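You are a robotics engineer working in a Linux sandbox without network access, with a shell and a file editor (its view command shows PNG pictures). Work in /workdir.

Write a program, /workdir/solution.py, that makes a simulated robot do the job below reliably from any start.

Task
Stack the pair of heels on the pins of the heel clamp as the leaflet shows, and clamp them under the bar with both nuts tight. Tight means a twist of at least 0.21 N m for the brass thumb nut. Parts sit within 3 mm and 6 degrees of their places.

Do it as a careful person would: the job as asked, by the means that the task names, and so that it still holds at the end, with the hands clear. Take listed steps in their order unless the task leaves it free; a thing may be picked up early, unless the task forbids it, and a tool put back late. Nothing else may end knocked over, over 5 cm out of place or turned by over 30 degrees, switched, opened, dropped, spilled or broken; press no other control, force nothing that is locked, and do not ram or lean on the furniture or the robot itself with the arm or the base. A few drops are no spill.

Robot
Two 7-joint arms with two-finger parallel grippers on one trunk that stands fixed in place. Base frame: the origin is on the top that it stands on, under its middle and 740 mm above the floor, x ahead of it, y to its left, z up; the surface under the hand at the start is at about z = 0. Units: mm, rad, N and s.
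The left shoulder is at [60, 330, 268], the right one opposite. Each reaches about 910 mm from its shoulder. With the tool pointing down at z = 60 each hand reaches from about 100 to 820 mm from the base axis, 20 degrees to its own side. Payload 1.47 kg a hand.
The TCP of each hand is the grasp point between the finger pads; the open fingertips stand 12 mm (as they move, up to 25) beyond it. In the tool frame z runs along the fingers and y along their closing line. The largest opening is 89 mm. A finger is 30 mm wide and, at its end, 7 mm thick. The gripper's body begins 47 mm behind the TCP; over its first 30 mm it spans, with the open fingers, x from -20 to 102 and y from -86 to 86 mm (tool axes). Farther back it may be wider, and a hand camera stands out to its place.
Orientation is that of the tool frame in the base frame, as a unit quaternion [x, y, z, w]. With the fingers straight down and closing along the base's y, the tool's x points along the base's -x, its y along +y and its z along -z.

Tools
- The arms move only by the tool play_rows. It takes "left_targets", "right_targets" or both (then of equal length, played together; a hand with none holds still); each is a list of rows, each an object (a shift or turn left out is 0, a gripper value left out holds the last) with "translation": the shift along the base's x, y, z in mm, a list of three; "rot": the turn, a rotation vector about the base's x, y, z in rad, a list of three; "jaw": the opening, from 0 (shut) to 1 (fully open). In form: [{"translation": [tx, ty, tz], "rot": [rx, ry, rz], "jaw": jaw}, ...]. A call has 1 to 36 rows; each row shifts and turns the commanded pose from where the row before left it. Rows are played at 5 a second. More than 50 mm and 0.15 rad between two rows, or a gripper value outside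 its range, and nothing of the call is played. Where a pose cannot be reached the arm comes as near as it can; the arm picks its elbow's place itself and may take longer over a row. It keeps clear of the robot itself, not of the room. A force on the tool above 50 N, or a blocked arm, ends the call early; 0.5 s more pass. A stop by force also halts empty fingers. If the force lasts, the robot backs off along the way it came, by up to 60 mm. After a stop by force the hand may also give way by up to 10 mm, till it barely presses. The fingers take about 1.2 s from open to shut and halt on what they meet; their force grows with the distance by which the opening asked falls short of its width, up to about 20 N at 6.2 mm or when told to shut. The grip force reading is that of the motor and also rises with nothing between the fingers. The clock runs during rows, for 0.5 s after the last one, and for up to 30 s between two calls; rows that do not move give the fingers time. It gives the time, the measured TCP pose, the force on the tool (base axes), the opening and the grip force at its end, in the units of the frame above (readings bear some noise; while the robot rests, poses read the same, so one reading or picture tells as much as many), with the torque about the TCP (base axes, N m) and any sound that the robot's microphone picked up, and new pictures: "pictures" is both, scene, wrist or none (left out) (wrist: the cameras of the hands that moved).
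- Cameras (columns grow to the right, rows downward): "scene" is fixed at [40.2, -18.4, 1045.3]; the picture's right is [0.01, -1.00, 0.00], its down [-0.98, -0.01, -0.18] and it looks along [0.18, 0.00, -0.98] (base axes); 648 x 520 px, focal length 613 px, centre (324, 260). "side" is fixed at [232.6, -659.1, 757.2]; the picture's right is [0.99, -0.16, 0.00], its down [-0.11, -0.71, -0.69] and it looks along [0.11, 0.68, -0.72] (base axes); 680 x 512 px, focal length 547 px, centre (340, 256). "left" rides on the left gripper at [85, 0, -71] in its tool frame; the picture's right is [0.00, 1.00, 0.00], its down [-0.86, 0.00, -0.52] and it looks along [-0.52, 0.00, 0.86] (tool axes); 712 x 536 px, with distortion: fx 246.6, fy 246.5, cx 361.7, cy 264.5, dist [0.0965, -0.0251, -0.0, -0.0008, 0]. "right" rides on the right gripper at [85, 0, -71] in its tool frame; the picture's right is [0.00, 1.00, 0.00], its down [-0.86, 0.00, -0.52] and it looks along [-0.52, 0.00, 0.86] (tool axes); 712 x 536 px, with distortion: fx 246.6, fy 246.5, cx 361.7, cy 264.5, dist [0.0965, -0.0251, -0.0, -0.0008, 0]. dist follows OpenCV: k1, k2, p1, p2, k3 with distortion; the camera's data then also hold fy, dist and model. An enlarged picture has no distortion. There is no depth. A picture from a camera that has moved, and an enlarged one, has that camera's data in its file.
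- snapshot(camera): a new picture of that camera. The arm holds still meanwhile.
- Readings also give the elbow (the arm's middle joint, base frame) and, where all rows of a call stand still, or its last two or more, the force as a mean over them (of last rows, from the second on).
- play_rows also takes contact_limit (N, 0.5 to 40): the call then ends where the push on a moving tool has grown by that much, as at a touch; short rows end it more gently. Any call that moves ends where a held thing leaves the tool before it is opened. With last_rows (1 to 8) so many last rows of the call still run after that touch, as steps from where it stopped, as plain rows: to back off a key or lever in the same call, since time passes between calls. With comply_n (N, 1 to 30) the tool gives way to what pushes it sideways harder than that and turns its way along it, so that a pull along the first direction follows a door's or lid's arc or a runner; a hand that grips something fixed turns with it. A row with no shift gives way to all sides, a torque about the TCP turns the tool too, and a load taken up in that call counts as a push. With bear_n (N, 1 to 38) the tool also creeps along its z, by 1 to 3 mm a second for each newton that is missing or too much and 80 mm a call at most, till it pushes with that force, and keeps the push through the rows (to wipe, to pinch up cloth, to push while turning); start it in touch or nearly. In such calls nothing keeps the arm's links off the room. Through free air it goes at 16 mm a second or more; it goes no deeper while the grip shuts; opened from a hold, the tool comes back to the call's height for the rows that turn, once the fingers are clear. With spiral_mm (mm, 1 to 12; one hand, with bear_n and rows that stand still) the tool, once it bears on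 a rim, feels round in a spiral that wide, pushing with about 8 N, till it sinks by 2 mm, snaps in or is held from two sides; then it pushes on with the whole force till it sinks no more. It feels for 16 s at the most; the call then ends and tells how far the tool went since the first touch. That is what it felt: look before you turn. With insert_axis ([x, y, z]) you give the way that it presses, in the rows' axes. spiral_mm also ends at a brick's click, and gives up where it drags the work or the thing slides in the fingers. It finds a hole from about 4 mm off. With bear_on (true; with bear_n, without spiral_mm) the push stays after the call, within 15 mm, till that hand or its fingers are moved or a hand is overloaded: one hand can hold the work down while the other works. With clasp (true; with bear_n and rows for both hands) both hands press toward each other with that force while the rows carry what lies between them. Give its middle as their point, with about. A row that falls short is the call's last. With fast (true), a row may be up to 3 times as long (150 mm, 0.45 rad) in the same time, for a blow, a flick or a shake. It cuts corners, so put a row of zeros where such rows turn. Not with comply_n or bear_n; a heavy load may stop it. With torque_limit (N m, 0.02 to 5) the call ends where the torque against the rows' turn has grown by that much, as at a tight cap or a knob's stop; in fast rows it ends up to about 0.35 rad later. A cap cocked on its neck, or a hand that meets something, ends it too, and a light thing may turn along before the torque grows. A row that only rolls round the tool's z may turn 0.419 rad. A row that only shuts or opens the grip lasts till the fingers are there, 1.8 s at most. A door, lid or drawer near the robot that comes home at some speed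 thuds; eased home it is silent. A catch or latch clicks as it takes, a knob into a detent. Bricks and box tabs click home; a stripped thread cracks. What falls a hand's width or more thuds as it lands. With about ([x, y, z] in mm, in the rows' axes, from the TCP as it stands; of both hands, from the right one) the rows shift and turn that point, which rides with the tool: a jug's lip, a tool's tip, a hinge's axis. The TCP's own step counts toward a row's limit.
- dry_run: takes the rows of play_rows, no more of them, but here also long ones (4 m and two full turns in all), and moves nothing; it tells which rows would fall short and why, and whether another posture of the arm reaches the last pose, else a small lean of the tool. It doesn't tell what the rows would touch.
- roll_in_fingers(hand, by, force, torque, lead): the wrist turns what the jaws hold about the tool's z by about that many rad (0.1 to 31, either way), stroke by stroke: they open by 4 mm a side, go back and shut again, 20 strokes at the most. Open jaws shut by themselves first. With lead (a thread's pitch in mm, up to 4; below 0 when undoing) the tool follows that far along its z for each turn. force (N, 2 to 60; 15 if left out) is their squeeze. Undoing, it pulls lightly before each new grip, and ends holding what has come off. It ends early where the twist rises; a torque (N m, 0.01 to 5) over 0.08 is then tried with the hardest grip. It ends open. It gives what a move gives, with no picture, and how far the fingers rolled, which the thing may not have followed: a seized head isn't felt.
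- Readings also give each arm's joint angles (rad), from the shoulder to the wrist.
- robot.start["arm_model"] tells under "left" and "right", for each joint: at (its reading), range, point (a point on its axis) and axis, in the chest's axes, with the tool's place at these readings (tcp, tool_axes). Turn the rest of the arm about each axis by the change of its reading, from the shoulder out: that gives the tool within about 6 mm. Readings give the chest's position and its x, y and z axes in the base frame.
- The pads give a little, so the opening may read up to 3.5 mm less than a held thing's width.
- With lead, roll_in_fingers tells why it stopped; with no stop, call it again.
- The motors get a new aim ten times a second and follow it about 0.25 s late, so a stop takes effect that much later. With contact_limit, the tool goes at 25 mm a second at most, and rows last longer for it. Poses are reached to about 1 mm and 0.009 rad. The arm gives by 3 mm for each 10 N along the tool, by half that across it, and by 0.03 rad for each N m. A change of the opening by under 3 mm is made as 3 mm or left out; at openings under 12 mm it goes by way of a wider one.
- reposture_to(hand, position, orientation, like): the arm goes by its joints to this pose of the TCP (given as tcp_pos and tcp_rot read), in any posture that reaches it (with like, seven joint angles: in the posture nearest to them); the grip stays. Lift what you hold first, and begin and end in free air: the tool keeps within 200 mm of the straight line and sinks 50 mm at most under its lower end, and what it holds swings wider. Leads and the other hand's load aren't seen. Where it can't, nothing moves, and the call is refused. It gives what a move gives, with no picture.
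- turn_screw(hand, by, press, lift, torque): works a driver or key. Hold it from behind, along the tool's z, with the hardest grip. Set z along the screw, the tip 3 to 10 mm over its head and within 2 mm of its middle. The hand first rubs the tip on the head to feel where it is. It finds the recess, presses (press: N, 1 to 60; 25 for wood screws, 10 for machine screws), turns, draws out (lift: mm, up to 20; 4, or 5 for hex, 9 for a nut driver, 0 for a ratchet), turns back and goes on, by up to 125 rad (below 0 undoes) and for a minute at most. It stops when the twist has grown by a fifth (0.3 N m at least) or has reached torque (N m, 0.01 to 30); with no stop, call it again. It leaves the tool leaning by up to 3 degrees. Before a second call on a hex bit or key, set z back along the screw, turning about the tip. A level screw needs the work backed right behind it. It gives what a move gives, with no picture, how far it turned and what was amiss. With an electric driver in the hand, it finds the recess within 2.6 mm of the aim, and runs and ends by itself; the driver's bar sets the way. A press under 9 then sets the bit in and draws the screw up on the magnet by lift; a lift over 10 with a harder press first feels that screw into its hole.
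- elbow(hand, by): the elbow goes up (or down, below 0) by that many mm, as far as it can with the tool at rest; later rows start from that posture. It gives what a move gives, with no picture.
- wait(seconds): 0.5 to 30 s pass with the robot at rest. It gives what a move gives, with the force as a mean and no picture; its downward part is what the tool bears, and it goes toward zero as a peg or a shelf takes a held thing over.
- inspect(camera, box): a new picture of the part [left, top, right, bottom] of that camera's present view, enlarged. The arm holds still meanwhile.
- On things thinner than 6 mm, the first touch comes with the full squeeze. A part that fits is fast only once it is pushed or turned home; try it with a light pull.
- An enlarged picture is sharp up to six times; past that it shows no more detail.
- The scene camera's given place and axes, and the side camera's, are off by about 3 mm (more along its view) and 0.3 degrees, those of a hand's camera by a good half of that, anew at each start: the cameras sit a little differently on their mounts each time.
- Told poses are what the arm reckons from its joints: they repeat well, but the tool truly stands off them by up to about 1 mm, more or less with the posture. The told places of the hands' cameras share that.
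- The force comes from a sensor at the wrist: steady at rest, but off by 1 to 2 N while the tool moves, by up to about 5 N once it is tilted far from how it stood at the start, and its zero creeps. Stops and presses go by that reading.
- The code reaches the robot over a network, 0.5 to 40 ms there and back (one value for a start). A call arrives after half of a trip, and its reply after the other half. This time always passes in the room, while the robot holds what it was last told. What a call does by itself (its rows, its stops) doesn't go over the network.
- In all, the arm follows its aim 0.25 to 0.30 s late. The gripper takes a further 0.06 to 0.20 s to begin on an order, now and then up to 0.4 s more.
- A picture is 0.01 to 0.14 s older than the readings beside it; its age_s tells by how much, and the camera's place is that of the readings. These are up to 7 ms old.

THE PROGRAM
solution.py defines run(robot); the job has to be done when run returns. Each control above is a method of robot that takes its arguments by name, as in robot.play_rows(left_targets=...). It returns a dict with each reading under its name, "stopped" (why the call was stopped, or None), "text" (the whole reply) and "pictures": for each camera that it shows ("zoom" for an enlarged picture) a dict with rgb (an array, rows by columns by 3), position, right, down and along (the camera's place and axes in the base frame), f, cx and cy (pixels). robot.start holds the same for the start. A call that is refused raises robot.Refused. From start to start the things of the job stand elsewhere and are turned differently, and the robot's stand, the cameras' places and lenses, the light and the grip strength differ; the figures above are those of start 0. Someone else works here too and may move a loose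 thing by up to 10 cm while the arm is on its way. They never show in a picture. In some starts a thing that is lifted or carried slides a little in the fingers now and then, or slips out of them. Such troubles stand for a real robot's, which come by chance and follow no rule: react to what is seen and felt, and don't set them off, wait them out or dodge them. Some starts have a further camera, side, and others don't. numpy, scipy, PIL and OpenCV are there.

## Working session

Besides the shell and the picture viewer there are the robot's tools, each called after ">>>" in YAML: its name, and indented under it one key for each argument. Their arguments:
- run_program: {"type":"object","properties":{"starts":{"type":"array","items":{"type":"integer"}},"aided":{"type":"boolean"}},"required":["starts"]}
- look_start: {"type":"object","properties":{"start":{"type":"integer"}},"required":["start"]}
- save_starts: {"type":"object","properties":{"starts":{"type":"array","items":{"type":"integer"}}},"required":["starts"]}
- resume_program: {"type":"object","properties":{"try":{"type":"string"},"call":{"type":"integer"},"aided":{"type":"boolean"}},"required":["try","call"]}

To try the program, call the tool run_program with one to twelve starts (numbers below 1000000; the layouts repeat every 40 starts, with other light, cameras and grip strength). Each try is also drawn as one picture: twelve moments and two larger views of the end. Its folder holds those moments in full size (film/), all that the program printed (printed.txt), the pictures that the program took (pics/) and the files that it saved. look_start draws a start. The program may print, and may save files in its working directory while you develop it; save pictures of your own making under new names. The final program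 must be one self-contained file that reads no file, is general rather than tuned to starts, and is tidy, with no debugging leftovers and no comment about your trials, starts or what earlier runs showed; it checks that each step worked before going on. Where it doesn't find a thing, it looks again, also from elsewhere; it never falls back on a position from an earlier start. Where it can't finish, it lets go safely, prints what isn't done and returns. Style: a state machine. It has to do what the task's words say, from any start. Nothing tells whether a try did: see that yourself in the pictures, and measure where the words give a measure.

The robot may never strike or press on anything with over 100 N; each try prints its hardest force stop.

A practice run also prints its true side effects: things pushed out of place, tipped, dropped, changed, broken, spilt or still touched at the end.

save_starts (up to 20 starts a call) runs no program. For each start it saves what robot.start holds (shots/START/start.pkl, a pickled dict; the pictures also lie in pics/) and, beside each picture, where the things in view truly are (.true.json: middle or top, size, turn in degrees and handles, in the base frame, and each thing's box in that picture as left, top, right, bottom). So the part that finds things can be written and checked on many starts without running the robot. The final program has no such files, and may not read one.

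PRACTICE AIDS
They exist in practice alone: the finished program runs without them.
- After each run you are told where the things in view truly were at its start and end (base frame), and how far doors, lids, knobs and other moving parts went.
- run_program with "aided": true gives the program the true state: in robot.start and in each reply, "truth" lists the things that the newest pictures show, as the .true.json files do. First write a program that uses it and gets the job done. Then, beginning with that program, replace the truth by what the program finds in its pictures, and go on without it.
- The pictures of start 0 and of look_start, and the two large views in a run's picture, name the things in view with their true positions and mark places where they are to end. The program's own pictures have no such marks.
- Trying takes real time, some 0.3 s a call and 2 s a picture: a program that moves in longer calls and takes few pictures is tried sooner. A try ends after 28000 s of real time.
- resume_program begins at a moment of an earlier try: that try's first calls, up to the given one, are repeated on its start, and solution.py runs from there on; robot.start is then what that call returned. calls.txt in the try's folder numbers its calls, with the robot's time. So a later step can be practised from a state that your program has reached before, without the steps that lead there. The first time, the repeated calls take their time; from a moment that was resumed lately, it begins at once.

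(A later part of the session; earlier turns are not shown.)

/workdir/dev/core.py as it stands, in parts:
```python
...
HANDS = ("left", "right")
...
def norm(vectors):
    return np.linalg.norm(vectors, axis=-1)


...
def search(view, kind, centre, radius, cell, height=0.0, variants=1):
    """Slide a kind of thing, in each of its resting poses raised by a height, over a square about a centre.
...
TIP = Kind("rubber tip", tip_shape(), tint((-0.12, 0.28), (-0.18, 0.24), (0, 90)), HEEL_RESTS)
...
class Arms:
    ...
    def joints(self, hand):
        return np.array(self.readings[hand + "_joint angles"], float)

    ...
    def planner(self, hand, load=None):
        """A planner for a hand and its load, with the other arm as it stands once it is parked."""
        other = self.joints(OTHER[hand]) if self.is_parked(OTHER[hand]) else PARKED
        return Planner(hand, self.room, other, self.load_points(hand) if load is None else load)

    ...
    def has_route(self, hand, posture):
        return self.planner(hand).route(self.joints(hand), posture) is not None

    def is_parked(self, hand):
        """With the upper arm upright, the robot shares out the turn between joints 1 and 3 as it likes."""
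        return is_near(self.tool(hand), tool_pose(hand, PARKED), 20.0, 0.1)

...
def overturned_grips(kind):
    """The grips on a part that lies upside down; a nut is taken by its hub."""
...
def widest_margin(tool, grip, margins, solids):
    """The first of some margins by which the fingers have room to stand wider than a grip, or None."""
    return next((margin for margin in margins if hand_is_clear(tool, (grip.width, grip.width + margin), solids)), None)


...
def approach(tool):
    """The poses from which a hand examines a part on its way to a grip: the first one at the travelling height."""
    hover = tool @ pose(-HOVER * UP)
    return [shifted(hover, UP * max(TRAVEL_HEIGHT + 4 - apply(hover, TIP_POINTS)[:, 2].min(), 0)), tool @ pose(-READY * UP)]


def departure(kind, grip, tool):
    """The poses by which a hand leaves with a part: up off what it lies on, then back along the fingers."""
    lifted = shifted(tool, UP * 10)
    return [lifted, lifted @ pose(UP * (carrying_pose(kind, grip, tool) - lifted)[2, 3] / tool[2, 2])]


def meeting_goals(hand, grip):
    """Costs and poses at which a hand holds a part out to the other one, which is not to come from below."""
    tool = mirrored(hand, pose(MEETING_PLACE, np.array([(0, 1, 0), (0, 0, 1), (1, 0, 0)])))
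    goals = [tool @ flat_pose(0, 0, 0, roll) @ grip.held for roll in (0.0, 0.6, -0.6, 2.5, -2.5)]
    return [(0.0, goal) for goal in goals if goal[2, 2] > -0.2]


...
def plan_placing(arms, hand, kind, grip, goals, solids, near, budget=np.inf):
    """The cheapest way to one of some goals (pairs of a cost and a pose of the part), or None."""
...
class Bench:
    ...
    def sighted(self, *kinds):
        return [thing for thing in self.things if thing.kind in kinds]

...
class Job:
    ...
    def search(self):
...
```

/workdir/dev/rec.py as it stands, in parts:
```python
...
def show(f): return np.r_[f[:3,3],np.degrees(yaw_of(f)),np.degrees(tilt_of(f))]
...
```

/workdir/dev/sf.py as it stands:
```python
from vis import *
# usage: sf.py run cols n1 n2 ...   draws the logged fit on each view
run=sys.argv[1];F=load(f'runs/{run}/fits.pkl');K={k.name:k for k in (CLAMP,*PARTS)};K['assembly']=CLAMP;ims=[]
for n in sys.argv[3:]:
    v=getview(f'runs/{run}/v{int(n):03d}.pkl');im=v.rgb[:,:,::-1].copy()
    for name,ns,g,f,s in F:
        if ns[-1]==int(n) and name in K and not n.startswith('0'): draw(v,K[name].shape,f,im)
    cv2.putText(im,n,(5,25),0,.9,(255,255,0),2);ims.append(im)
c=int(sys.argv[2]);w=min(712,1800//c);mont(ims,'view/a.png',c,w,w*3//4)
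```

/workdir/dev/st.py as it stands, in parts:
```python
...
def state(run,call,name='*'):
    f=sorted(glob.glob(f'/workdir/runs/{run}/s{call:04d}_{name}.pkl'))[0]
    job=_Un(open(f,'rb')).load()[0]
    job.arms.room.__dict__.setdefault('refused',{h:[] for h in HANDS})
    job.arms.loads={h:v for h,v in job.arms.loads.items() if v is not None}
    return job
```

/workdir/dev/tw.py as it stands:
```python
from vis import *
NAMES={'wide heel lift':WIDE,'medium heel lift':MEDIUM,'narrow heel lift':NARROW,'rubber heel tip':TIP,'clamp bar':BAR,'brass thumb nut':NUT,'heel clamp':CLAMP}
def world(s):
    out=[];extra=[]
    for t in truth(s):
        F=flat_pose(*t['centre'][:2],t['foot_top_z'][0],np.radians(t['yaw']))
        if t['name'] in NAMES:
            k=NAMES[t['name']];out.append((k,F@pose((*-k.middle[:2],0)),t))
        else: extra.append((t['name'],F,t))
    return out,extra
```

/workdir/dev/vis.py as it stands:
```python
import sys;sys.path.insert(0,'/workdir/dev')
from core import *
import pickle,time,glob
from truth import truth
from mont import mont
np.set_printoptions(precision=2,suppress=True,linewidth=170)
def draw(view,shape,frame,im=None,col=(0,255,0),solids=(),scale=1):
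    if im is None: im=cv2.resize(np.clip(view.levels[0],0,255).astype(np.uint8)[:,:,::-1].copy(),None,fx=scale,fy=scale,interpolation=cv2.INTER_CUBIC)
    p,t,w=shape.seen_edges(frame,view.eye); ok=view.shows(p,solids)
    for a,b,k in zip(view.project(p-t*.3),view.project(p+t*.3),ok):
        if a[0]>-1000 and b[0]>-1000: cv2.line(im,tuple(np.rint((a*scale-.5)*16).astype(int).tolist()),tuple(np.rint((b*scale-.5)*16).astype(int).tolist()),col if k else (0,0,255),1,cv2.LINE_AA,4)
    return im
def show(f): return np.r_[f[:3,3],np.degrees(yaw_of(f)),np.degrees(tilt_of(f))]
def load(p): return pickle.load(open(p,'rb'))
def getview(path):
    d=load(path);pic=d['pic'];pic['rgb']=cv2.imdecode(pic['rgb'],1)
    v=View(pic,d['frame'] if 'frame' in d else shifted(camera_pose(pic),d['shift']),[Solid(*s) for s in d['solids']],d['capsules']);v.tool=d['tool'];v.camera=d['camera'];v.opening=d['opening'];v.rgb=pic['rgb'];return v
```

```bash
cd /workdir && sed -n 349,416p runs/032_start264/log.txt | cut -c1-250; cat dev/st.py; ls runs/032_start264/s029*
```

```text
== examine c253 t428.8 cpu125 rubber tip right grip0.7 cost1.4
   c254 t432.7 repo r   -> [146.7, -97.6, 126.0] F[-0.2, 0.3, 0.5] T[-0.04, -0.02, 0.0] o58.8 g0.1 
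   c255 t433.4 play r n1 d[0. 0. 0.] r[0. 0. 0.] jaw58  -> [146.5, -97.7, 125.8] F[0.0, 0.3, 0.3] T[-0.06, 0.01, 0.0] o58.8 g0.1 
   fit rubber tip v[96] [ 147.6   -99.2     0.5  -143.33    0.26] sup0.93 seen1.00 moved[ 0.32 -0.5  -0.26] 0.3
   c257 t434.8 play r n3 d[ -0.24  -0.28 -62.55] r[ 0.4 -0.  -0.1]  -> [146.4, -97.7, 64.0] F[-0.2, 0.1, 0.4] T[-0.03, -0.04, 0.0] o58.8 g0.0 
   fit rubber tip v[97] [ 147.47  -99.05    0.31 -143.3     0.42] sup0.94 seen1.00 moved[-0.14  0.15 -0.19] 0.2
== grasp c258 t434.8 cpu125 rubber tip 
   c259 t435.8 play r n1 d[-0.09  0.02 -4.19] r[0.2 0.  0. ]  -> [146.4, -97.6, 59.3] F[-0.2, 0.0, 0.4] T[-0.01, -0.03, 0.0] o58.4 g0.0 
   c260 t438.8 play r n12 d[ -0.05   0.24 -34.  ] r[-0. -0. -0.] {'contact_limit': 5.0} -> [146.5, -97.6, 25.5] F[-0.1, 0.2, 0.4] T[-0.03, -0.02, 0.0] o58.8 g0.1 
   c261 t440.7 play r n1 d[0. 0. 0.] r[0. 0. 0.] jaw0  -> [146.4, -97.6, 25.7] F[0.2, 0.1, 0.7] T[-0.02, 0.04, 0.0] o42.0 g26.3 
   c262 t441.4 play r n1 d[ 0.  0. 10.] r[0. 0. 0.]  -> [146.1, -98.3, 35.7] F[0.0, 0.2, 0.0] T[-0.03, 0.01, 0.0] o42.0 g26.2 
   c263 t443.6 play r n8 d[ 0.13 -0.62 85.92] r[ 0. -0.  0.]  -> [145.9, -99.0, 121.1] F[0.0, 0.0, 0.0] T[-0.01, 0.0, 0.0] o42.0 g25.6 
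== carry c263 t443.6 cpu125 rubber tip 
   c264 t445.4 repo r   -> [252.3, 66.6, 120.7] F[-0.2, 0.1, 0.2] T[-0.02, -0.03, 0.0] o42.0 g26.2 
== align c264 t445.4 cpu126 rubber tip 
   fit assembly v[98] [251.82  64.45  95.46 173.33   0.82] sup0.88 seen0.82 moved[-0.2  -0.21 -0.3 ] 0.93
   fit assembly v[98] [251.82  64.45  95.45 173.32   0.82] sup0.88 seen0.82 moved[-0.21 -0.2  -0.31] 0.92
   fit assembly v[98] [251.82  64.45  95.46 173.34   0.83] sup0.88 seen0.84 moved[-0.   -0.01  0.01] 0.03
   fit rubber tip v[98] [251.82  64.45  95.46 173.34   0.83] sup0.88 seen0.84 moved[-0.21 -0.21 -0.3 ] 0.9
   fit assembly v[99] [295.66  59.1    0.63 173.14   0.04] sup0.77 seen0.96 moved[-0.08  0.1  -0.32] 0.16
   c267 t447.2 play r n4 d[ -0.03  -0.4  -48.03] r[ 0.7 -0.4 -0.2]  -> [252.5, 66.4, 73.5] F[0.0, 0.2, 0.0] T[-0.03, 0.0, -0.01] o42.0 g25.7 
   fit assembly v[100] [252.15  64.36  48.33 173.3    0.34] sup0.81 seen0.82 moved[-0.02 -0.09  0.09] 0.07
   fit assembly v[100] [252.15  64.36  48.32 173.29   0.34] sup0.81 seen0.82 moved[-0.02 -0.09  0.09] 0.08
   fit assembly v[100] [252.15  64.36  48.33 173.3    0.34] sup0.81 seen0.82 moved[-0.   -0.    0.01] 0.01
   fit rubber tip v[100] [252.15  64.36  48.33 173.3    0.34] sup0.81 seen0.82 moved[-0.02 -0.09  0.09] 0.1
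   fit assembly v[101] [295.92  59.79   1.17 173.17   0.09] sup0.78 seen0.83 moved[0.26 0.68 0.54] 0.05
== insert c269 t447.2 cpu126 rubber tip 
   c270 t448.4 play r n1 d[ 0.22  0.72 -1.08] r[ 0.1 -0.1  0.1]  -> [252.7, 66.7, 72.1] F[0.1, 0.2, 0.4] T[-0.04, 0.02, 0.0] o42.0 g25.7 
   c271 t450.5 play r n6 d[ 0.   0.  -8.8] r[ 0.  0. -0.] {'contact_limit': 9.0} -> [252.3, 66.9, 67.2] F[-0.3, -0.2, 0.8] T[-0.04, -0.01, 0.0] o42.0 g26.4 stopped in row 6 (right hand): the force on the tool changed by as much as was asked; the comm
   c272 t451.6 play r n3 d[0.19 0.02 4.39] r[ 0.3 -0.1 -0.1] {'contact_limit': 12.0} -> [253.4, 66.3, 71.2] F[0.1, 0.2, 0.3] T[-0.04, 0.01, 0.0] o42.0 g26.0 
   fit assembly v[102] [253.07  64.46  46.03 173.34   0.1 ] sup0.81 seen0.82 moved[ 0.01 -0.02  0.02] 0.06
   fit assembly v[102] [253.07  64.46  46.03 173.34   0.1 ] sup0.81 seen0.82 moved[ 0.01 -0.02  0.02] 0.07
   fit assembly v[102] [253.07  64.46  46.03 173.35   0.12] sup0.81 seen0.82 moved[ 0.    0.01 -0.01] 0.01
   fit rubber tip v[102] [253.07  64.46  46.03 173.35   0.12] sup0.81 seen0.82 moved[ 0.01 -0.01  0.01] 0.1
   c274 t452.5 play r n1 d[ 0.98 -0.   -0.01] r[ 0. -0. -0.]  -> [253.3, 66.3, 71.0] F[0.1, 0.1, 0.2] T[-0.02, 0.01, -0.01] o42.0 g26.0 
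   c275 t454.4 play r n6 d[ 0.   0.  -8.8] r[0. 0. 0.] {'contact_limit': 9.0} -> [254.4, 66.4, 68.0] F[0.0, 0.1, 0.6] T[-0.04, 0.01, 0.0] o42.0 g26.4 stopped in row 6 (right hand): the force on the tool changed by as much as was asked; the commanded 
   c276 t455.5 play r n3 d[-0.93  0.52  3.58] r[-0.1  0.1  0.4] {'contact_limit': 12.0} -> [252.9, 67.4, 71.8] F[-0.3, 0.1, 0.1] T[-0.01, -0.04, 0.0] o42.0 g25.3 
   fit assembly v[103] [252.57  65.59  46.6  173.33   0.15] sup0.82 seen0.82 moved[ 0.    0.03 -0.03] 0.04
   fit assembly v[103] [252.57  65.58  46.6  173.33   0.14] sup0.82 seen0.82 moved[-0.    0.02 -0.02] 0.03
   fit assembly v[103] [252.57  65.59  46.6  173.34   0.15] sup0.82 seen0.82 moved[-0.    0.01 -0.01] 0.01
   fit rubber tip v[103] [252.57  65.59  46.6  173.34   0.15] sup0.82 seen0.82 moved[-0.    0.03 -0.03] 0.0
   c278 t456.4 play r n1 d[-1.81  0.58  0.03] r[-0. -0.  0.]  -> [250.9, 68.2, 71.4] F[-0.1, 0.0, 0.1] T[-0.01, -0.03, -0.01] o42.0 g25.7 
   c279 t458.3 play r n6 d[ 0.   0.  -8.8] r[0. 0. 0.] {'contact_limit': 9.0} -> [251.2, 68.3, 67.7] F[0.2, 0.1, 0.7] T[-0.04, 0.04, 0.0] o42.0 g26.0 stopped in row 6 (right hand): the force on the tool changed by as much as was asked; the commanded 
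   c280 t459.4 play r n3 d[ 0.46 -0.8   3.91] r[-0.2  0.1 -0.2] {'contact_limit': 12.0} -> [251.9, 66.9, 71.5] F[0.0, 0.2, 0.0] T[-0.04, 0.0, 0.0] o42.0 g25.9 
   fit assembly v[104] [251.56  65.03  46.34 173.33   0.28] sup0.82 seen0.82 moved[-0.01 -0.06  0.05] 0.43
   fit assembly v[104] [251.56  65.02  46.35 173.32   0.3 ] sup0.82 seen0.82 moved[-0.01 -0.07  0.06] 0.45
   fit assembly v[104] [251.56  65.02  46.35 173.33   0.3 ] sup0.82 seen0.82 moved[ 0.  0. -0.] 0.00
   fit rubber tip v[104] [251.56  65.02  46.35 173.33   0.3 ] sup0.82 seen0.82 moved[-0.01 -0.07  0.06] 0.4
   c282 t460.4 play r n1 d[ 1.13 -1.66 -0.04] r[ 0.4 -0.   0. ]  -> [253.1, 65.4, 71.7] F[0.0, 0.2, 0.1] T[-0.03, -0.01, 0.0] o42.0 g26.1 
   c283 t462.1 play r n6 d[ 0.   0.  -8.8] r[-0. -0. -0.] {'contact_limit': 9.0} -> [252.3, 66.0, 66.1] F[-2.8, -0.7, 6.3] T[-0.07, 0.08, 0.0] o42.0 g25.6 
   c284 t463.9 play r n6 d[0.  0.  8.8] r[0. 0. 0.] {'contact_limit': 12.0} -> [252.8, 65.3, 71.9] F[-0.2, 0.1, -0.1] T[-0.02, -0.02, 0.0] o42.0 g25.7 
   fit assembly v[105] [252.55  63.48  46.66 173.32   0.32] sup0.84 seen0.84 moved[ 0.01  0.07 -0.09] 0.10
   fit assembly v[105] [252.55  63.49  46.66 173.32   0.31] sup0.84 seen0.82 moved[ 0.01  0.08 -0.1 ] 0.10
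   fit assembly v[105] [252.54  63.48  46.67 173.32   0.32] sup0.84 seen0.84 moved[-0.   -0.01  0.01] 0.01
   fit rubber tip v[105] [252.54  63.48  46.67 173.32   0.32] sup0.84 seen0.84 moved[ 0.01  0.07 -0.08] 0.1
   c286 t464.8 play r n1 d[0.02 1.86 0.08] r[-0.1  0.1  0. ]  -> [252.5, 66.8, 71.7] F[-0.1, 0.2, 0.1] T[-0.04, -0.02, 0.0] o42.0 g25.8 
   c287 t466.6 play r n6 d[ 0.   0.  -8.8] r[ 0. -0.  0.] {'contact_limit': 9.0} -> [252.5, 67.7, 67.8] F[0.2, 0.2, 0.5] T[0.0, 0.02, 0.0] o42.0 g25.5 stopped in row 6 (right hand): the force on the tool changed by as much as was asked; the commanded
   c288 t467.8 play r n3 d[ 0.3  -0.    3.84] r[ 0.2  0.1 -0.2] {'contact_limit': 12.0} -> [252.8, 67.1, 72.0] F[0.0, 0.4, 0.0] T[-0.06, 0.0, 0.0] o42.0 g26.3 
   fit assembly v[106] [252.53  65.43  46.83 172.76   0.16] sup0.83 seen0.82 moved[-0.01 -0.07  0.08] 0.22
   fit assembly v[106] [252.53  65.43  46.83 172.75   0.16] sup0.83 seen0.82 moved[-0.01 -0.07  0.08] 0.22
   fit assembly v[106] [252.53  65.43  46.83 172.76   0.16] sup0.83 seen0.82 moved[-0.  0. -0.] 0.00
   fit rubber tip v[106] [252.53  65.43  46.83 172.76   0.16] sup0.83 seen0.82 moved[-0.01 -0.07  0.08] 0.2
   c290 t468.7 play r n1 d[-1.14 -1.56 -0.07] r[ 0.2 -0.1 -0. ]  -> [251.9, 66.1, 71.5] F[0.0, 0.1, -0.1] T[-0.03, -0.01, 0.0] o42.0 g25.8 
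   c291 t470.4 play r n6 d[ 0.   0.  -8.8] r[-0.  0.  0.] {'contact_limit': 9.0} -> [252.1, 65.6, 63.8] F[-0.5, -1.2, 3.9] T[-0.07, 0.03, 0.01] o42.0 g25.8 
   c292 t471.8 play r n1 d[0. 0. 0.] r[0. 0. 0.] jaw52  -> [252.1, 65.5, 63.8] F[0.0, 0.2, 0.3] T[-0.04, 0.0, 0.0] o52.5 g0.1 
   c293 t473.4 play r n5 d[ 0.    0.   52.95] r[0. 0. 0.]  -> [251.8, 64.9, 115.4] F[0.1, 0.1, 0.1] T[-0.02, 0.02, -0.01] o52.5 g0.2 
== check c293 t473.4 cpu127 rubber tip 
   fit rubber tip v[107] [251.89  64.22  38.6  172.85   0.42] sup0.82 seen0.70 moved[ 0.07  0.36 -0.04] 0.5
from vis import *
import core,io
_NAMED={'kind:'+k.name+str(i):k for i,k in enumerate((CLAMP,*BOARDS,*PARTS))}
_NAMED.update({f'seat{i}{j}':s for i,(k,ss) in enumerate(STEPS) for j,s in enumerate(ss)})
class _Un(pickle.Unpickler):
    def persistent_load(s,k): return None if k=='robot' else getattr(core,k[6:]) if k.startswith('class:') else _NAMED[k]
def state(run,call,name='*'):
    f=sorted(glob.glob(f'/workdir/runs/{run}/s{call:04d}_{name}.pkl'))[0]
    job=_Un(open(f,'rb')).load()[0]
    job.arms.room.__dict__.setdefault('refused',{h:[] for h in HANDS})
    job.arms.loads={h:v for h,v in job.arms.loads.items() if v is not None}
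    return job
runs/032_start264/s0293_check.pkl
runs/032_start264/s0294_choose.pkl
runs/032_start264/s0294_recover.pkl
runs/032_start264/s0294_search.pkl
runs/032_start264/s0297_choose.pkl
runs/032_start264/s0297_examine.pkl
```

```bash
cd /workdir && cat > dev/pecks.py <<'EOF'
import glob,re,sys,collections
D=collections.defaultdict(list)
for f in sorted(sum([glob.glob(f'/workdir/runs/{r}_start*/log.txt') for r in sys.argv[1:]],[])):
    L=open(f).read().split('\n== ')
    for b in L:
        if b.startswith('insert'):
            kind=' '.join(b.split('\n')[0].split()[4:])
            lim="4.0" if 'nut' in kind else "9.0"
            n=sum(1 for l in b.split('\n') if f"'contact_limit': {lim}" in l and re.search(r'd\[[^\]]*-\s*\d[\d\.]*\s*\]',l) and float(re.search(r'd\[([^\]]*)\]',l).group(1).split()[2])<-2)
            D[kind].append((n,'Setback' in b,f.split('/')[-2]))
for k,v in D.items():
    print(k,sorted(collections.Counter(n for n,_,_ in v).items()),[(n,s,r[4:]) for n,s,r in v if n>=4 or s])
EOF
python3 dev/pecks.py 030 032
cat > dev/t50.py <<'EOF'
from st import *
J=state('032_start264',294,'choose');A=J.arms;B=J.bench
for t in B.things: print(t.kind.name,show(t.frame))
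part=B.sighted(TIP)[-1];print(part.failed_grips)
solids=B.solids(part)
for grip,hand in itertools.product(overturned_grips(TIP),HANDS):
    tool=grip.tool(part.frame);m=widest_margin(tool,grip,(14,10,7),solids)
    run=m and A.planner(hand).run([*approach(tool),tool,*departure(TIP,grip,tool)],None if A.is_parked(hand) else A.joints(hand))
    pl=run and plan_placing(A,hand,TIP,grip,meeting_goals(hand,grip),solids,run.last)
    print(hand,round(grip.cost,1),round(grip.width),m,bool(run),len(meeting_goals(hand,grip)),bool(pl),pl and A.has_route(hand,run.first))
EOF
cd dev && python3 t50.py | head -70
```

```text
wide lift [(1, 47), (2, 1)] []
medium lift [(1, 48)] []
narrow lift [(1, 48)] []
rubber tip [(1, 36), (2, 2), (3, 5), (4, 3), (6, 1)] [(6, False, 'start264'), (4, False, 'start269'), (4, False, 'start270'), (4, False, 'start272')]
bar [(1, 22), (2, 1)] []
thumb nut [(1, 46), (2, 3), (3, 2), (6, 2)] [(6, False, 'start204'), (1, True, 'start219'), (1, True, 'start223'), (1, True, 'start225'), (1, True, 'start261'), (3, True, 'start266'), (6, True, 'start268'), (2, True, 'start270')]
board [ 292.73 -227.85    0.48   -0.12    0.2 ]
rubber tip [341.99 -71.63   8.79 103.78 179.77]
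bar [ 381.11 -299.75    8.1    14.38    0.67]
thumb nut [ 187.79 -254.22    9.02    8.18    1.03]
thumb nut [ 242.71 -169.49   27.43   56.1   179.58]
clamp [295.92  59.79   1.17 173.17   0.09]
board [389.03 -27.54   0.1   90.01   0.04]
[]
left 0.0 48 None False 5 False None
right 0.0 48 None False 5 False None
left 0.0 48 None False 5 False None
right 0.0 48 None False 5 False None
left 0.7 44 None False 5 False None
right 0.7 44 None False 5 False None
left 0.7 44 None False 5 False None
right 0.7 44 None False 5 False None
left 0.9 48 None False 5 False None
right 0.9 48 None False 5 False None
left 0.9 48 None False 5 False None
right 0.9 48 None False 5 False None
left 0.9 48 None False 5 False None
right 0.9 48 None False 5 False None
left 0.9 48 None False 5 False None
right 0.9 48 None False 5 False None
left 1.5 48 None False 5 False None
right 1.5 48 None False 5 False None
left 1.5 48 None False 5 False None
right 1.5 48 None False 5 False None
left 1.5 48 None False 5 False None
right 1.5 48 None False 5 False None
left 1.5 48 None False 5 False None
right 1.5 48 None False 5 False None
left 1.6 44 None False 5 False None
right 1.6 44 None False 5 False None
left 1.6 44 None False 5 False None
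right 1.6 44 None False 5 False None
left 1.6 44 None False 5 False None
right 1.6 44 None False 5 False None
left 1.6 44 None False 5 False None
right 1.6 44 None False 5 False None
left 2.2 44 None False 5 False None
right 2.2 44 None False 5 False None
left 2.2 44 None False 5 False None
right 2.2 44 None False 5 False None
left 2.2 44 None False 5 False None
right 2.2 44 None False 5 False None
left 2.2 44 None False 5 False None
right 2.2 44 None False 5 False None
left 3.0 48 None False 2 False None
right 3.0 48 None False 2 False None
left 3.0 48 None False 3 False None
right 3.0 48 None False 3 False None
left 3.0 48 None False 2 False None
right 3.0 48 None False 2 False None
left 3.0 48 None False 3 False None
right 3.0 48 None False 3 False None
left 3.7 44 None False 2 False None
right 3.7 44 None False 2 False None
left 3.7 44 None False 3 False None
right 3.7 44 None False 3 False None
left 3.7 44 None False 2 False None
right 3.7 44 None False 2 False None
left 3.7 44 None False 3 False None
right 3.7 44 None False 3 False None
left 4.5 48 None False 2 False None
right 4.5 48 None False 2 False None
left 4.5 48 None False 3 False None
right 4.5 48 None False 3 False None
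left 4.5 48 None False 2 False None
right 4.5 48 None False 2 False None
```

```bash
cd /workdir && grep -n "fit board" runs/032_start264/log.txt | cut -c1-200; echo; grep -h "fit board" runs/03[02]_start*/log.txt | sed 's/.*sup\([0-9.]*\) seen\([0-9.]*\).*/\1 \2/' | sort | uniq -c | awk '{printf "%s/%s x%s  ",$2,$3,$1}'; sed -n 1,200p src/e_things.py | grep -n -i "board" 
```

```text
8:   fit board v[8] [ 292.11 -226.98   -1.09   -0.19    0.13] sup0.79 seen1.00 moved[ 0.09  0.31 -0.42] 0.1
29:   fit board v[16] [273.16 262.05   0.25   3.12   0.14] sup0.61 seen1.00 moved[-0.02  0.31 -0.35] 0.1
30:   fit board v[17] [389.06 -27.3   -0.94  89.91   0.02] sup0.71 seen0.47 moved[-0.04 -0.1  -0.34] 0.1
132:   fit board v[36] [ 292.13 -227.57   -1.45   -0.12    0.2 ] sup0.78 seen1.00 moved[-0.17 -0.19 -0.63] 0.2
154:   fit board v[45] [272.91 261.62   0.28   3.17   0.14] sup0.61 seen1.00 moved[ 0.14  0.07 -0.32] 0.1
155:   fit board v[46] [388.97 -27.68  -1.3   90.01   0.04] sup0.70 seen0.47 moved[0.08 0.24 0.23] 0.1

0.61/1.00 x2  0.69/1.00 x1  0.70/0.47 x1  0.70/1.00 x1  0.71/0.47 x1  0.71/1.00 x4  0.72/1.00 x1  0.73/1.00 x3  0.74/1.00 x3  0.75/0.99 x1  0.75/1.00 x2  0.76/1.00 x3  0.78/1.00 x2  0.79/1.00 x5  0.80/1.00 x3  0.81/1.00 x3  0.82/1.00 x7  0.83/1.00 x8  0.84/1.00 x5  0.86/1.00 x2  0.88/1.00 x3  0.89/1.00 x4  0.90/1.00 x4  0.91/1.00 x1  0.93/0.68 x1  0.93/1.00 x2  0.94/1.00 x1  62:def board_shape(length, width):
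143:BOARDS = tuple(Kind("board", board_shape(*size), None, level_rests(0.0, np.pi, 90), 1, 3.5, 0.002)
```

```bash
cd /workdir && cat src/d_vision.py | sed -n 1,266p
```

```text
# --------------------------------------------------------------------------- vision

class Shape:
    """The edges of a thing and the solids that it fills, in its own frame."""

    def __init__(self, spacing=3.0):
        self.spacing = spacing
        self.solids = []
        self.edges = np.zeros((0, 4, 3))    # point, tangent and the normals of the two faces
        self.weights = np.zeros((0, 2))     # as a silhouette, and with both faces in view

    def line(self, start, end, one, two, weight=1.0, crease=0.4):
        start, end = np.array(start, float), np.array(end, float)
        count = max(1, int(round(norm(end - start) / self.spacing)))
        points = start + (end - start) * (np.arange(count)[:, None] + 0.5) / count
        rows = [(point, unit(end - start), one, two) for point in points]
        self.edges = np.concatenate([self.edges, rows])
        self.weights = np.concatenate([self.weights, [(weight, weight * crease)] * count])
        return self

    def marking(self, outline, height, facing=UP, weight=1.0):
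        """A figure drawn on a face, or the mouth of a hole."""
        for a, b in zip(outline, np.roll(outline, -1, 0)):
            self.line((*a, height), (*b, height), facing, facing, weight, 1.0)
        return self

    def prism(self, outline, bottom, top, weights=(1.0, 1.0, 1.0), core=None):
        """weights: of the lower rim, the upright edges and the upper rim; core: a convex outline within."""
        solid = Solid(outline, bottom, top)
        self.solids.append(solid if core is None else Solid(core, bottom, top))
        sides = solid.normals[:-2]
        for a, b, side, before in zip(outline, np.roll(outline, -1, 0), sides, np.roll(sides, 1, 0)):
            self.line((*a, bottom), (*b, bottom), side, -UP, weights[0])
            self.line((*a, bottom), (*a, top), side, before, weights[1], 0.0)
            self.line((*a, top), (*b, top), side, UP, weights[2])
        return self

    def add(self, shape, frame, weight):
        """Take in another shape."""
        edges = shape.edges @ frame[:3, :3].T
        edges[:, 0] += frame[:3, 3]
        self.edges = np.concatenate([self.edges, edges])
        self.weights = np.concatenate([self.weights, shape.weights * weight])
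        self.solids += shape.placed_solids(frame)
        return self

    def placed_solids(self, frame):
        return [solid.placed(frame) for solid in self.solids]

    def corners(self, frame=np.eye(4)):
        return apply(frame, np.vstack([solid.corners for solid in self.solids]))

    def seen_edges(self, frame, eye, most=1000):
        """Points, tangents and weights of the edges that the thing shows to an eye."""
        eye = apply(inverse(frame), eye)
        facing = np.einsum("nk,njk->nj", eye - self.edges[:, 0], self.edges[:, 2:]) > 0
        weights = np.where(facing.all(1), self.weights[:, 1], self.weights[:, 0]) * facing.any(1)
        kept = np.nonzero(weights)[0]
        kept = kept[np.linspace(0, len(kept) - 1, min(len(kept), most)).astype(int)]
        edges, weights = self.edges[kept], weights[kept]
        free = np.ones(len(edges), bool)
        for solid in self.solids if len(self.solids) > 1 else ():
            free &= ~solid.crossed(eye, edges[:, 0], -0.25)
        return apply(frame, edges[free, 0]), edges[free, 1] @ frame[:3, :3].T, weights[free]


def camera_pose(picture):
    return pose(picture["position"], np.column_stack([picture["right"], picture["down"], picture["along"]]))


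class View:
    """A picture, the pose of its camera and what stands in front of that camera."""

    def __init__(self, picture, frame, solids=(), capsules=None):
        self.levels = [np.asarray(picture["rgb"], np.float32)]
        for _ in range(4):
            self.levels.append(cv2.pyrDown(self.levels[-1]))
        self.levels[0] = cv2.GaussianBlur(self.levels[0], (0, 0), 0.7)
        self.size = np.array(self.levels[0].shape[1::-1])
        self.frame = frame
        self.focal = np.array([picture["f"], picture.get("fy", picture["f"])], float)
        self.centre = np.array([picture["cx"], picture["cy"]], float)
        self.distortion = picture.get("dist", (0.0,) * 5)
        self.solids, self.capsules = list(solids), capsules

    @property
    def eye(self):
        return self.frame[:3, 3]

    def project(self, points):
        """Pixel places of points; those behind the camera land far outside the picture."""
        local = (points - self.eye) @ self.frame[:3, :3]
        x, y = np.moveaxis(local[..., :2] / np.maximum(local[..., 2:], 1.0), -1, 0)
        k1, k2, p1, p2, k3 = self.distortion
        r2 = np.minimum(x * x + y * y, 2.9)
        scale = 1 + r2 * (k1 + r2 * (k2 + r2 * k3))
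        bent = np.stack([x * scale + 2 * p1 * x * y + p2 * (r2 + 2 * x * x),
                         y * scale + 2 * p2 * x * y + p1 * (r2 + 2 * y * y)], -1)
        return np.clip(self.centre + self.focal * bent, -1e4, 1e4)

    def frames(self, points, border=3):
        places = self.project(points)
        return ((places > border) & (places < self.size - border)).all(-1)

    def shows(self, points, solids=()):
        """Which points lie in the picture with nothing in front of them."""
        shown = self.frames(points)
        for solid in self.solids + list(solids):
            shown &= ~solid.crossed(self.eye, points, 0.3)
        if self.capsules is not None:
            a, b, radii = self.capsules
            shown &= (segment_distance(self.eye, points[:, None], a, b) > radii).all(1)
        return shown

    def pixel_size(self, point):
        return max((point - self.eye) @ self.frame[:3, 2], 30.0) / self.focal[0]

    def colours(self, points, step=0.0):
        """The colours at a two-dimensional array of points, blurred to suit a step in mm."""
        pixels = step / self.pixel_size(points.reshape(-1, 3).mean(0))
        level = int(np.clip(np.log2(max(pixels, 1.0)) + 0.3, 0, len(self.levels) - 1))
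        places = ((self.project(points) - 0.5) / 2 ** level).astype(np.float32)
        return cv2.remap(self.levels[level], places, None, cv2.INTER_LINEAR, borderMode=cv2.BORDER_REPLICATE)


def contrast_weight(contrast):
    """From 0 where the colour hardly changes to 1 at a plain edge."""
    return contrast ** 2 / (contrast ** 2 + 0.035 ** 2)


def edge_evidence(view, shape, frame, reach, solids):
    """For each edge point in view: its normal, and the offsets and strengths of the edges along that."""
    points, tangents, weights = shape.seen_edges(frame, view.eye)
    whole = weights.sum()
    normals = np.cross(tangents, unit(points - view.eye))
    shown = view.shows(points, solids) & (norm(normals) > 0.2)
    points, tangents, normals, weights = points[shown], tangents[shown], unit(normals[shown]), weights[shown]
    if not len(points):
        return None
    step = max(reach / 7, 0.8 * view.pixel_size(frame[:3, 3]))
    offsets = step * np.arange(-9, 10)
    lines = points[:, None] + offsets[:, None] * normals[:, None]
    along = min(1.5 * step, 1.0)
    colours = np.mean([view.colours(lines + k * along * tangents[:, None], step) for k in (-1, 0, 1)], 0)
    slopes = norm(colours[:, 2:] - colours[:, :-2])
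    before, here, after = slopes[:, :-2], slopes[:, 1:-1], slopes[:, 2:]
    peaks = (here > before) & (here >= after)
    places = offsets[2:-2] + step * np.where(peaks, (after - before) / (4 * here - 2 * after - 2 * before + 1e-6), 0)
    strengths = peaks * contrast_weight(here / (norm(colours[:, 2:-2]) + 60))
    strengths *= np.sqrt(here / (cv2.dilate(here, np.ones((1, 7))) + 1e-6))
    return points, normals, weights, places, strengths, step, weights.sum() / whole


@dataclass
class Fit:
    frame: np.ndarray
    support: float = 0.0        # the share of the edges in view that the picture bears out
    seen: float = 0.0           # the share of the edges that is in view


def fit(shape, guess, view, spread, reach=4.0, solids=(), axes=np.eye(3)):
    """Move a shape from a guess onto the edges in a picture.

    spread: how far it may well lie from the guess, along and about some axes."""
    frame, freedoms = guess, np.kron(np.eye(2), axes)
    stiffness = freedoms / np.array(spread, float) ** 2 @ freedoms.T
    finest = max(0.5, 1.6 * view.pixel_size(guess[:3, 3]))
    for reach in np.geomspace(max(reach, finest), finest, 2 + int(1.5 * np.log2(max(reach / finest, 1)))):
        evidence = edge_evidence(view, shape, frame, reach, solids)
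        if evidence is None:
            return Fit(frame)
        points, normals, weights, places, strengths, step, seen = evidence
        levers = np.column_stack([normals, np.cross(points - frame[:3, 3], normals)])
        strayed = np.r_[frame[:3, 3] - guess[:3, 3], rotation_vector(frame @ inverse(guess))]
        change = np.zeros(6)
        for width in np.maximum(np.linspace(0.55, 0.3, 4) * reach, step):
            shares = strengths * np.exp(-0.5 * ((places - (levers @ change)[:, None]) / width) ** 2)
            total = shares.sum(1)
            aims = (shares * places).sum(1) / (total + 1e-9)
            trust = weights * total / (total + 0.2) / (2 * width) ** 2
            information = levers.T * trust @ levers + stiffness
            change = np.linalg.solve(information, levers.T @ (trust * aims) - stiffness @ strayed)
        frame = shifted(turned(frame, change[3:], frame[:3, 3]), change[:3])
    support = weights @ shares.max(1) / weights.sum()
    return Fit(frame, support, seen)


def edge_maps(colours, count=12):
    """For each of some directions a map of how well each cell shows an edge with that normal."""
    gx, gy = (cv2.Sobel(colours, cv2.CV_32F, dx, 1 - dx, scale=0.25) for dx in (1, 0))
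    xx, yy, xy = (gx * gx).sum(2), (gy * gy).sum(2), (gx * gy).sum(2)
    size = np.sqrt(xx + yy)
    ridge = (size / (cv2.dilate(size, np.ones((3, 3))) + 1e-6)) ** 2
    scale = ridge * contrast_weight(0.6 * size / (norm(colours) + 60)) / (xx + yy + 1e-6)
    doubled = np.arange(count)[:, None, None] * 2 * np.pi / count
    return (scale * (np.cos(doubled) * (xx - yy) + np.sin(doubled) * 2 * xy)).astype(np.float32)


def level_grid(centre, cell, count):
    steps = np.arange(-count, count + 1) * cell
    return np.dstack([*np.meshgrid(centre[0] + steps, centre[1] + steps), np.full((len(steps),) * 2, centre[2])])


def cells_behind(view, points, centre, cell):
    """Where on a level grid about a centre some points appear, in cells."""
    rays = points - view.eye
    return (view.eye + rays * (centre[2] - view.eye[2]) / rays[:, 2:] - centre)[:, :2] / cell


def edge_scores(view, kind, rests, centre, cell, count):
    """For each resting pose and each cell of a grid: how well the picture shows a thing's edges there."""
    outlines = []
    for rest in rests:
        points, tangents, weights = kind.shape.seen_edges(shifted(rest, (*centre[:2], 0)), view.eye, 100)
        normals = np.cross(tangents, points - view.eye)
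        outlines.append((cells_behind(view, points, centre, cell), np.arctan2(normals[:, 1], normals[:, 0]), weights))
    half = int(min(max(np.abs(cells).max() for cells, _, _ in outlines), 150)) + 1
    ground = level_grid(centre, cell, count + half)
    maps = edge_maps(view.colours(ground, cell)) * view.frames(ground)
    windows = np.lib.stride_tricks.sliding_window_view(maps, (2 * count + 1,) * 2, axis=(1, 2))
    for cells, angles, weights in outlines:
        columns, rows = np.clip(np.rint(cells).astype(int) + half, 0, 2 * half).T
        shares = windows[np.rint(angles * len(maps) / np.pi).astype(int) % len(maps), rows, columns]
        yield np.tensordot((weights / weights.sum()).astype(np.float32), shares, 1)


def silhouette_scores(view, kind, rests, centre, cell, count):
    """Like edge_scores: how well a thing's colour fills its silhouette there, and nothing round that."""
    half = int(2 * kind.radius / cell)
    ground = level_grid(centre, cell, count + half)
    matches = (kind.tint(view.colours(ground, cell)) & view.frames(ground)).astype(np.float32)
    for rest in rests:
        inside = np.zeros((2 * half + 1,) * 2, np.float32)
        for solid in kind.shape.placed_solids(shifted(rest, (*centre[:2], 0))):
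            corners = np.rint(16 * (cells_behind(view, solid.corners, centre, cell) + half)).astype(np.int32)
            cv2.fillConvexPoly(inside, cv2.convexHull(corners), 1.0, shift=4)
        about = cv2.dilate(inside, np.ones((int(4.5 / cell) * 2 + 1,) * 2))
        within, near = (cv2.matchTemplate(matches, area, cv2.TM_CCORR) for area in (inside, about))
        yield within / (inside.sum() + 2.5 * (near - within))


def search(view, kind, centre, radius, cell, height=0.0, variants=1):
    """Slide a kind of thing, in each of its resting poses raised by a height, over a square about a centre.

    Gives (score, pose) for the best places, with a number of variants of the pose for each."""
    rests = [shifted(rest, UP * height) for rest in kind.rests]
    centre, count = np.r_[centre[:2], rests[0][2, 3] + 8.0], int(radius / cell)
    grid = level_grid(centre, cell, count)
    allowed = view.frames(grid).astype(np.float32)
    if kind.tint is not None:
        matches = kind.tint(view.colours(grid, cell)).astype(np.float32)
        allowed *= np.clip(2.5 * cv2.blur(matches, (max(int(16 / cell), 1),) * 2), 0, 1)
    if allowed.max() < 0.9:
        return []
    scores = np.array(list(kind.scores(view, kind, rests, centre, cell, count))) * allowed
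    best = scores.max(0)
    found = []
    for row, column in zip(*np.nonzero((best == cv2.dilate(best, np.ones((int(24 / cell),) * 2))) & (best > 0.15))):
        near = np.s_[max(row - 3, 0):row + 4, max(column - 3, 0):column + 4]
        near_scores = scores[:, *near].reshape(len(rests), -1)
        for k in np.argsort(-near_scores.max(1))[:variants]:
            x, y, _ = grid[near].reshape(-1, 3)[near_scores[k].argmax()]
            found.append((near_scores[k].max(), shifted(rests[k], (x, y, 0))))
    return sorted(found, key=lambda item: -item[0])
```

```bash
cd /workdir && sed -n 55,70p src/e_things.py; sed -n 95,174p src/e_things.py; python3 dev/sf.py 032_start264 2 16 17 >/dev/null 2>&1; ls -la view/a.png
```

```text
        shape.prism(circle(4.0, (side * STUD_X, 0)), POST_TOP, STUD_TOP - 1, (0.0, 0.6, 0.0))
        for pin in (side * STATION_X + PIN_X, side * STATION_X - PIN_X):
            shape.prism(circle(2.5, (pin, 0)), PLATE_TOP, PIN_TOP - 1.5, (0.0, 0.7, 0.0))
            shape.marking(circle(1.35, (pin, 0), 6), PIN_TOP, weight=0.7)
    return shape


def board_shape(length, width):
    return Shape(6.0).prism(rectangle(-length / 2, length / 2, -width / 2, width / 2), 0, LAYER)


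def fingertip_shape():
    """The outline that the open fingertips show to the hand's camera, in the tool frame."""
    shape, face = Shape(1.7), (1.0, 0.0, 0.0)
    for side in (1, -1):
        for start, end in (((15.5, 51.7, 8.7), (15.5, 51.7, -0.3)), ((14.75, 47.5, 11.23), (14.75, 50.8, 11.23)),
    rests = []
    for tilt, heading in itertools.product(tilts, np.arange(count) * 2 * np.pi / count):
        rest = pose(matrix=rotation(UP * heading) @ rotation((0, tilt, 0)))
        corners = shape.corners(rest)
        rests.append(shifted(rest, (*-corners.mean(0)[:2], height - corners[:, 2].min())))
    return rests


@dataclass(eq=False)
class Kind:
    """A kind of thing: how it looks, how it may lie and how many there are."""
    name: str
    shape: Shape
    tint: object
    rests: list
    count: int = 2
    cell: float = 1.6       # the step in which pictures are searched for it
    lean: float = 0.12      # how far it may well lean out of its resting pose
    proof: float = 0.62     # the share of its edges that a close picture has to bear out
    scores: object = edge_scores        # how places in a picture are rated for it

    def __post_init__(self):
        corners = self.shape.corners()
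        self.low, self.high = corners.min(0), corners.max(0)
        self.middle = (self.low + self.high) / 2
        self.radius = norm(corners - self.middle).max()

    def points(self, frame):
        """Points all over the box about a thing at a pose."""
        counts = np.ceil((self.high - self.low) / 60).astype(int) + 1
        return apply(frame, list(itertools.product(*map(np.linspace, self.low, self.high, counts))))

    def squeezed(self, direction, strain):
        """The same thing as rubber gives in a grip: shortened along a direction, and bulging a little."""
        squeeze = pose(matrix=(1 + strain / 5) * np.eye(3) - strain * np.outer(direction, direction))
        return replace(self, shape=Shape().add(self.shape, squeeze, 1.0))


HEEL_RESTS = level_rests(5.0, 2 * np.pi, 48)
WIDE = Kind("wide lift", lift_shape(29.0), tint((0.04, 0.38), (0.12, 0.56), (40, 999)), HEEL_RESTS)
MEDIUM = Kind("medium lift", lift_shape(26.5), tint((0.5, 1.3), (-0.1, 0.45), (25, 999)), HEEL_RESTS)
NARROW = Kind("narrow lift", lift_shape(24.0), tint((0.25, 0.62), (0.1, 0.6), (25, 190)), HEEL_RESTS)
TIP = Kind("rubber tip", tip_shape(), tint((-0.12, 0.28), (-0.18, 0.24), (0, 90)), HEEL_RESTS)
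BAR = Kind("bar", bar_shape(), tint((-0.1, 0.22), (-0.14, 0.23), (40, 999)), level_rests(5.0, np.pi, 90), 1, 2.2, 0.03)
NUT = Kind("thumb nut", nut_shape(), brass_tint, level_rests(5.0, np.pi / 6, 3), cell=1.1, proof=0.6)
FALLEN_NUT = replace(NUT, rests=tumbled_rests(NUT.shape, 0.0, (0.8, np.pi / 2), 32), scores=silhouette_scores)
CLAMP = Kind("clamp", clamp_shape(), tint((-0.6, 0.03), (-0.1, 0.5), (20, 200)), level_rests(0.0, 2 * np.pi, 120),
             1, 2.4, 0.002, 0.48)
BOARDS = tuple(Kind("board", board_shape(*size), None, level_rests(0.0, np.pi, 90), 1, 3.5, 0.002)
               for size in ((250, 180), (260, 150)))
HEELS = (WIDE, MEDIUM, NARROW, TIP)
PARTS = (*HEELS, BAR, NUT)
FINGERTIPS = fingertip_shape()

# The leaflet leans on its stand; its frame lies under the middle of the sheet's lower edge.
LEAFLET_HALF_WIDTH, LEAFLET_DEPTH, LEAFLET_HEIGHT = 210.0, 150.0, 265.0


def leaflet_solid(x, y, half_width=LEAFLET_HALF_WIDTH):
    profile = [(0, 0), (LEAFLET_DEPTH + 45, 0), (LEAFLET_DEPTH + 45, LEAFLET_HEIGHT), (LEAFLET_DEPTH, LEAFLET_HEIGHT)]
    return Solid(profile, -half_width, half_width, pose((x, y, 0), rotation((np.pi / 2, 0, 0))))


def find_leaflet(views):
    """Where the leaflet's lower edge is, from the step from white to darker all round its sheet."""
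    slope = unit(np.array([LEAFLET_DEPTH, 0, LEAFLET_HEIGHT]))
    across = np.array([0.0, 1.0, 0.0])
    rim = [(y * across + 2 * slope, slope) for y in np.linspace(-200, 200, 14)]
    rim += [(side * LEAFLET_HALF_WIDTH * across + up * slope, -side * across)
            for side in (1, -1) for up in np.linspace(10, 200, 10)]
    points, inward = np.moveaxis(np.array(rim), 1, 0)
    places = np.array(list(itertools.product(np.arange(300, 580, 4.0), np.arange(-600, 500, 5.0), [0.0])))
    votes = np.zeros(len(places))
    for view in views:
        inner, outer = (places[:, None] + points + 5 * way * inward for way in (1, -1))
        light, dark = (view.colours(side, 2.0) + 10 for side in (inner, outer))
        white = (light[..., 2] > 0.68 * light.max(-1)) & (light[..., 2] > 100)
        step = np.clip(np.log(light[..., 2] / dark[..., 2]), -0.3, 0.3) / 0.3
        votes += ((np.where(white, step, -0.3) - 0.1) * view.frames(inner) * view.frames(outer)).sum(1)
    return (places[votes.argmax(), :2], votes.max()) if votes.max() > 5 else None
-rw-r--r-- 1 agent agent 836265 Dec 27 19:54 view/a.png
```

View /workdir/view/a.png

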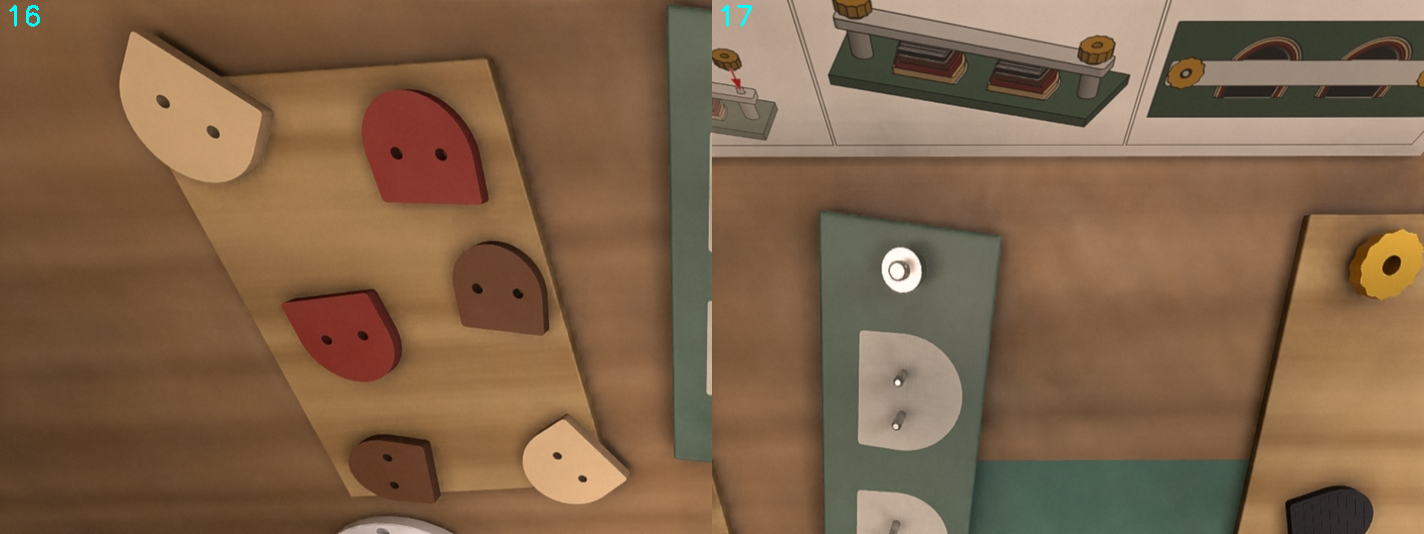

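```bash
cd /workdir && cat > dev/t51.py <<'EOF'
from tw import *
import glob,re
B={}
for s in range(40):
    W,X=world(s);B[s]=[F[:2,3] for n,F,t in X if 'board' in n]
good=[];bad=[];cnt=[]
for f in sorted(glob.glob('/workdir/runs/0[123]*_start*/log.txt')):
    s=int(re.search(r'start(\d+)',f).group(1))%40;n=0
    for l in open(f):
        m=re.search(r'fit board v\[(\d+)\] \[(.*?)\] sup([\d.]+) seen([\d.]+)',l)
        if m:
            p=np.array(m.group(2).split(),float);d=min(norm(p[:2]-b) for b in B[s]);r=(float(m.group(3)),float(m.group(4)),f.split('/')[-2],m.group(1),p[:2].round().tolist(),round(d))
            (good if d<8 else bad).append(r)
print(len(good),'good; lowest',sorted(good)[:10]);print('least seen',sorted(good,key=lambda r:r[1])[:8])
print('bad',*bad,sep='\n')
EOF
cd dev && python3 t51.py | cut -c1-1200
```

```text
148 good; lowest [(0.61, 1.0, '032_start264', '16', [273.0, 262.0], 1), (0.61, 1.0, '032_start264', '45', [273.0, 262.0], 1), (0.68, 1.0, '023_start125', '17', [296.0, -53.0], 1), (0.69, 1.0, '012_start16', '18', [235.0, 23.0], 3), (0.69, 1.0, '032_start269', '8', [289.0, -529.0], 1), (0.7, 1.0, '023_start136', '18', [237.0, 23.0], 1), (0.7, 1.0, '027_start176', '19', [236.0, 25.0], 2), (0.7, 1.0, '032_start252', '40', [297.0, -36.0], 1), (0.71, 1.0, '012_start24', '16', [274.0, 262.0], 1), (0.71, 1.0, '025_start9', '17', [295.0, -45.0], 1)]
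least seen [(0.95, 0.68, '025_start31', '15', [293.0, -332.0], 2), (0.93, 0.68, '030_start231', '15', [295.0, -330.0], 2), (0.84, 0.84, '025_start13', '22', [293.0, -41.0], 1), (0.83, 0.84, '027_start173', '21', [293.0, -39.0], 1), (0.79, 0.92, '027_start161', '21', [283.0, 64.0], 1), (0.77, 0.93, '023_start121', '22', [283.0, 62.0], 1), (0.82, 0.93, '027_start174', '19', [286.0, 59.0], 1), (0.76, 0.99, '012_start11', '8', [288.0, -483.0], 1)]
bad
(0.47, 1.0, '010_start24', '8', [288.0, -243.0], 16)
(0.46, 1.0, '010_start24', '9', [321.0, -60.0], 170)
(0.47, 0.74, '010_start24', '10', [404.0, -400.0], 205)
(0.5, 0.99, '010_start26', '8', [286.0, -195.0], 57)
(0.62, 1.0, '023_start121', '8', [291.0, -430.0], 493)
(0.5, 0.82, '023_start121', '16', [287.0, -446.0], 509)
(0.55, 0.77, '023_start121', '17', [323.0, -118.0], 185)
(0.91, 0.67, '023_start121', '18', [292.0, -431.0], 495)
(0.61, 0.6, '025_start13', '16', [390.0, -326.0], 226)
(0.93, 1.0, '025_start23', '8', [294.0, -245.0], 505)
(0.77, 1.0, '025_start38', '9', [293.0, -530.0], 491)
(0.84, 1.0, '025_start8', '8', [292.0, -481.0], 491)
(0.64, 1.0, '027_start161', '8', [293.0, -429.0], 492)
(0.55, 0.77, '027_start161', '16', [324.0, -117.0], 185)
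(0.58, 0.61, '027_start173', '16', [393.0, -326.0], 227)
(0.84, 1.0, '030_start208', '8', [294.0, -481.0], 491)
(0.89, 1.0, '030_start223', '8', [296.0, -246.0], 506)
(0.76, 1.0, '030_start238', '9', [292.0, -530.0], 490)
(0.71, 0.47, '032_start264', '17', [389.0, -27.0], 223)
(0.7, 0.47, '032_start264', '46', [389.0, -28.0], 222)
```

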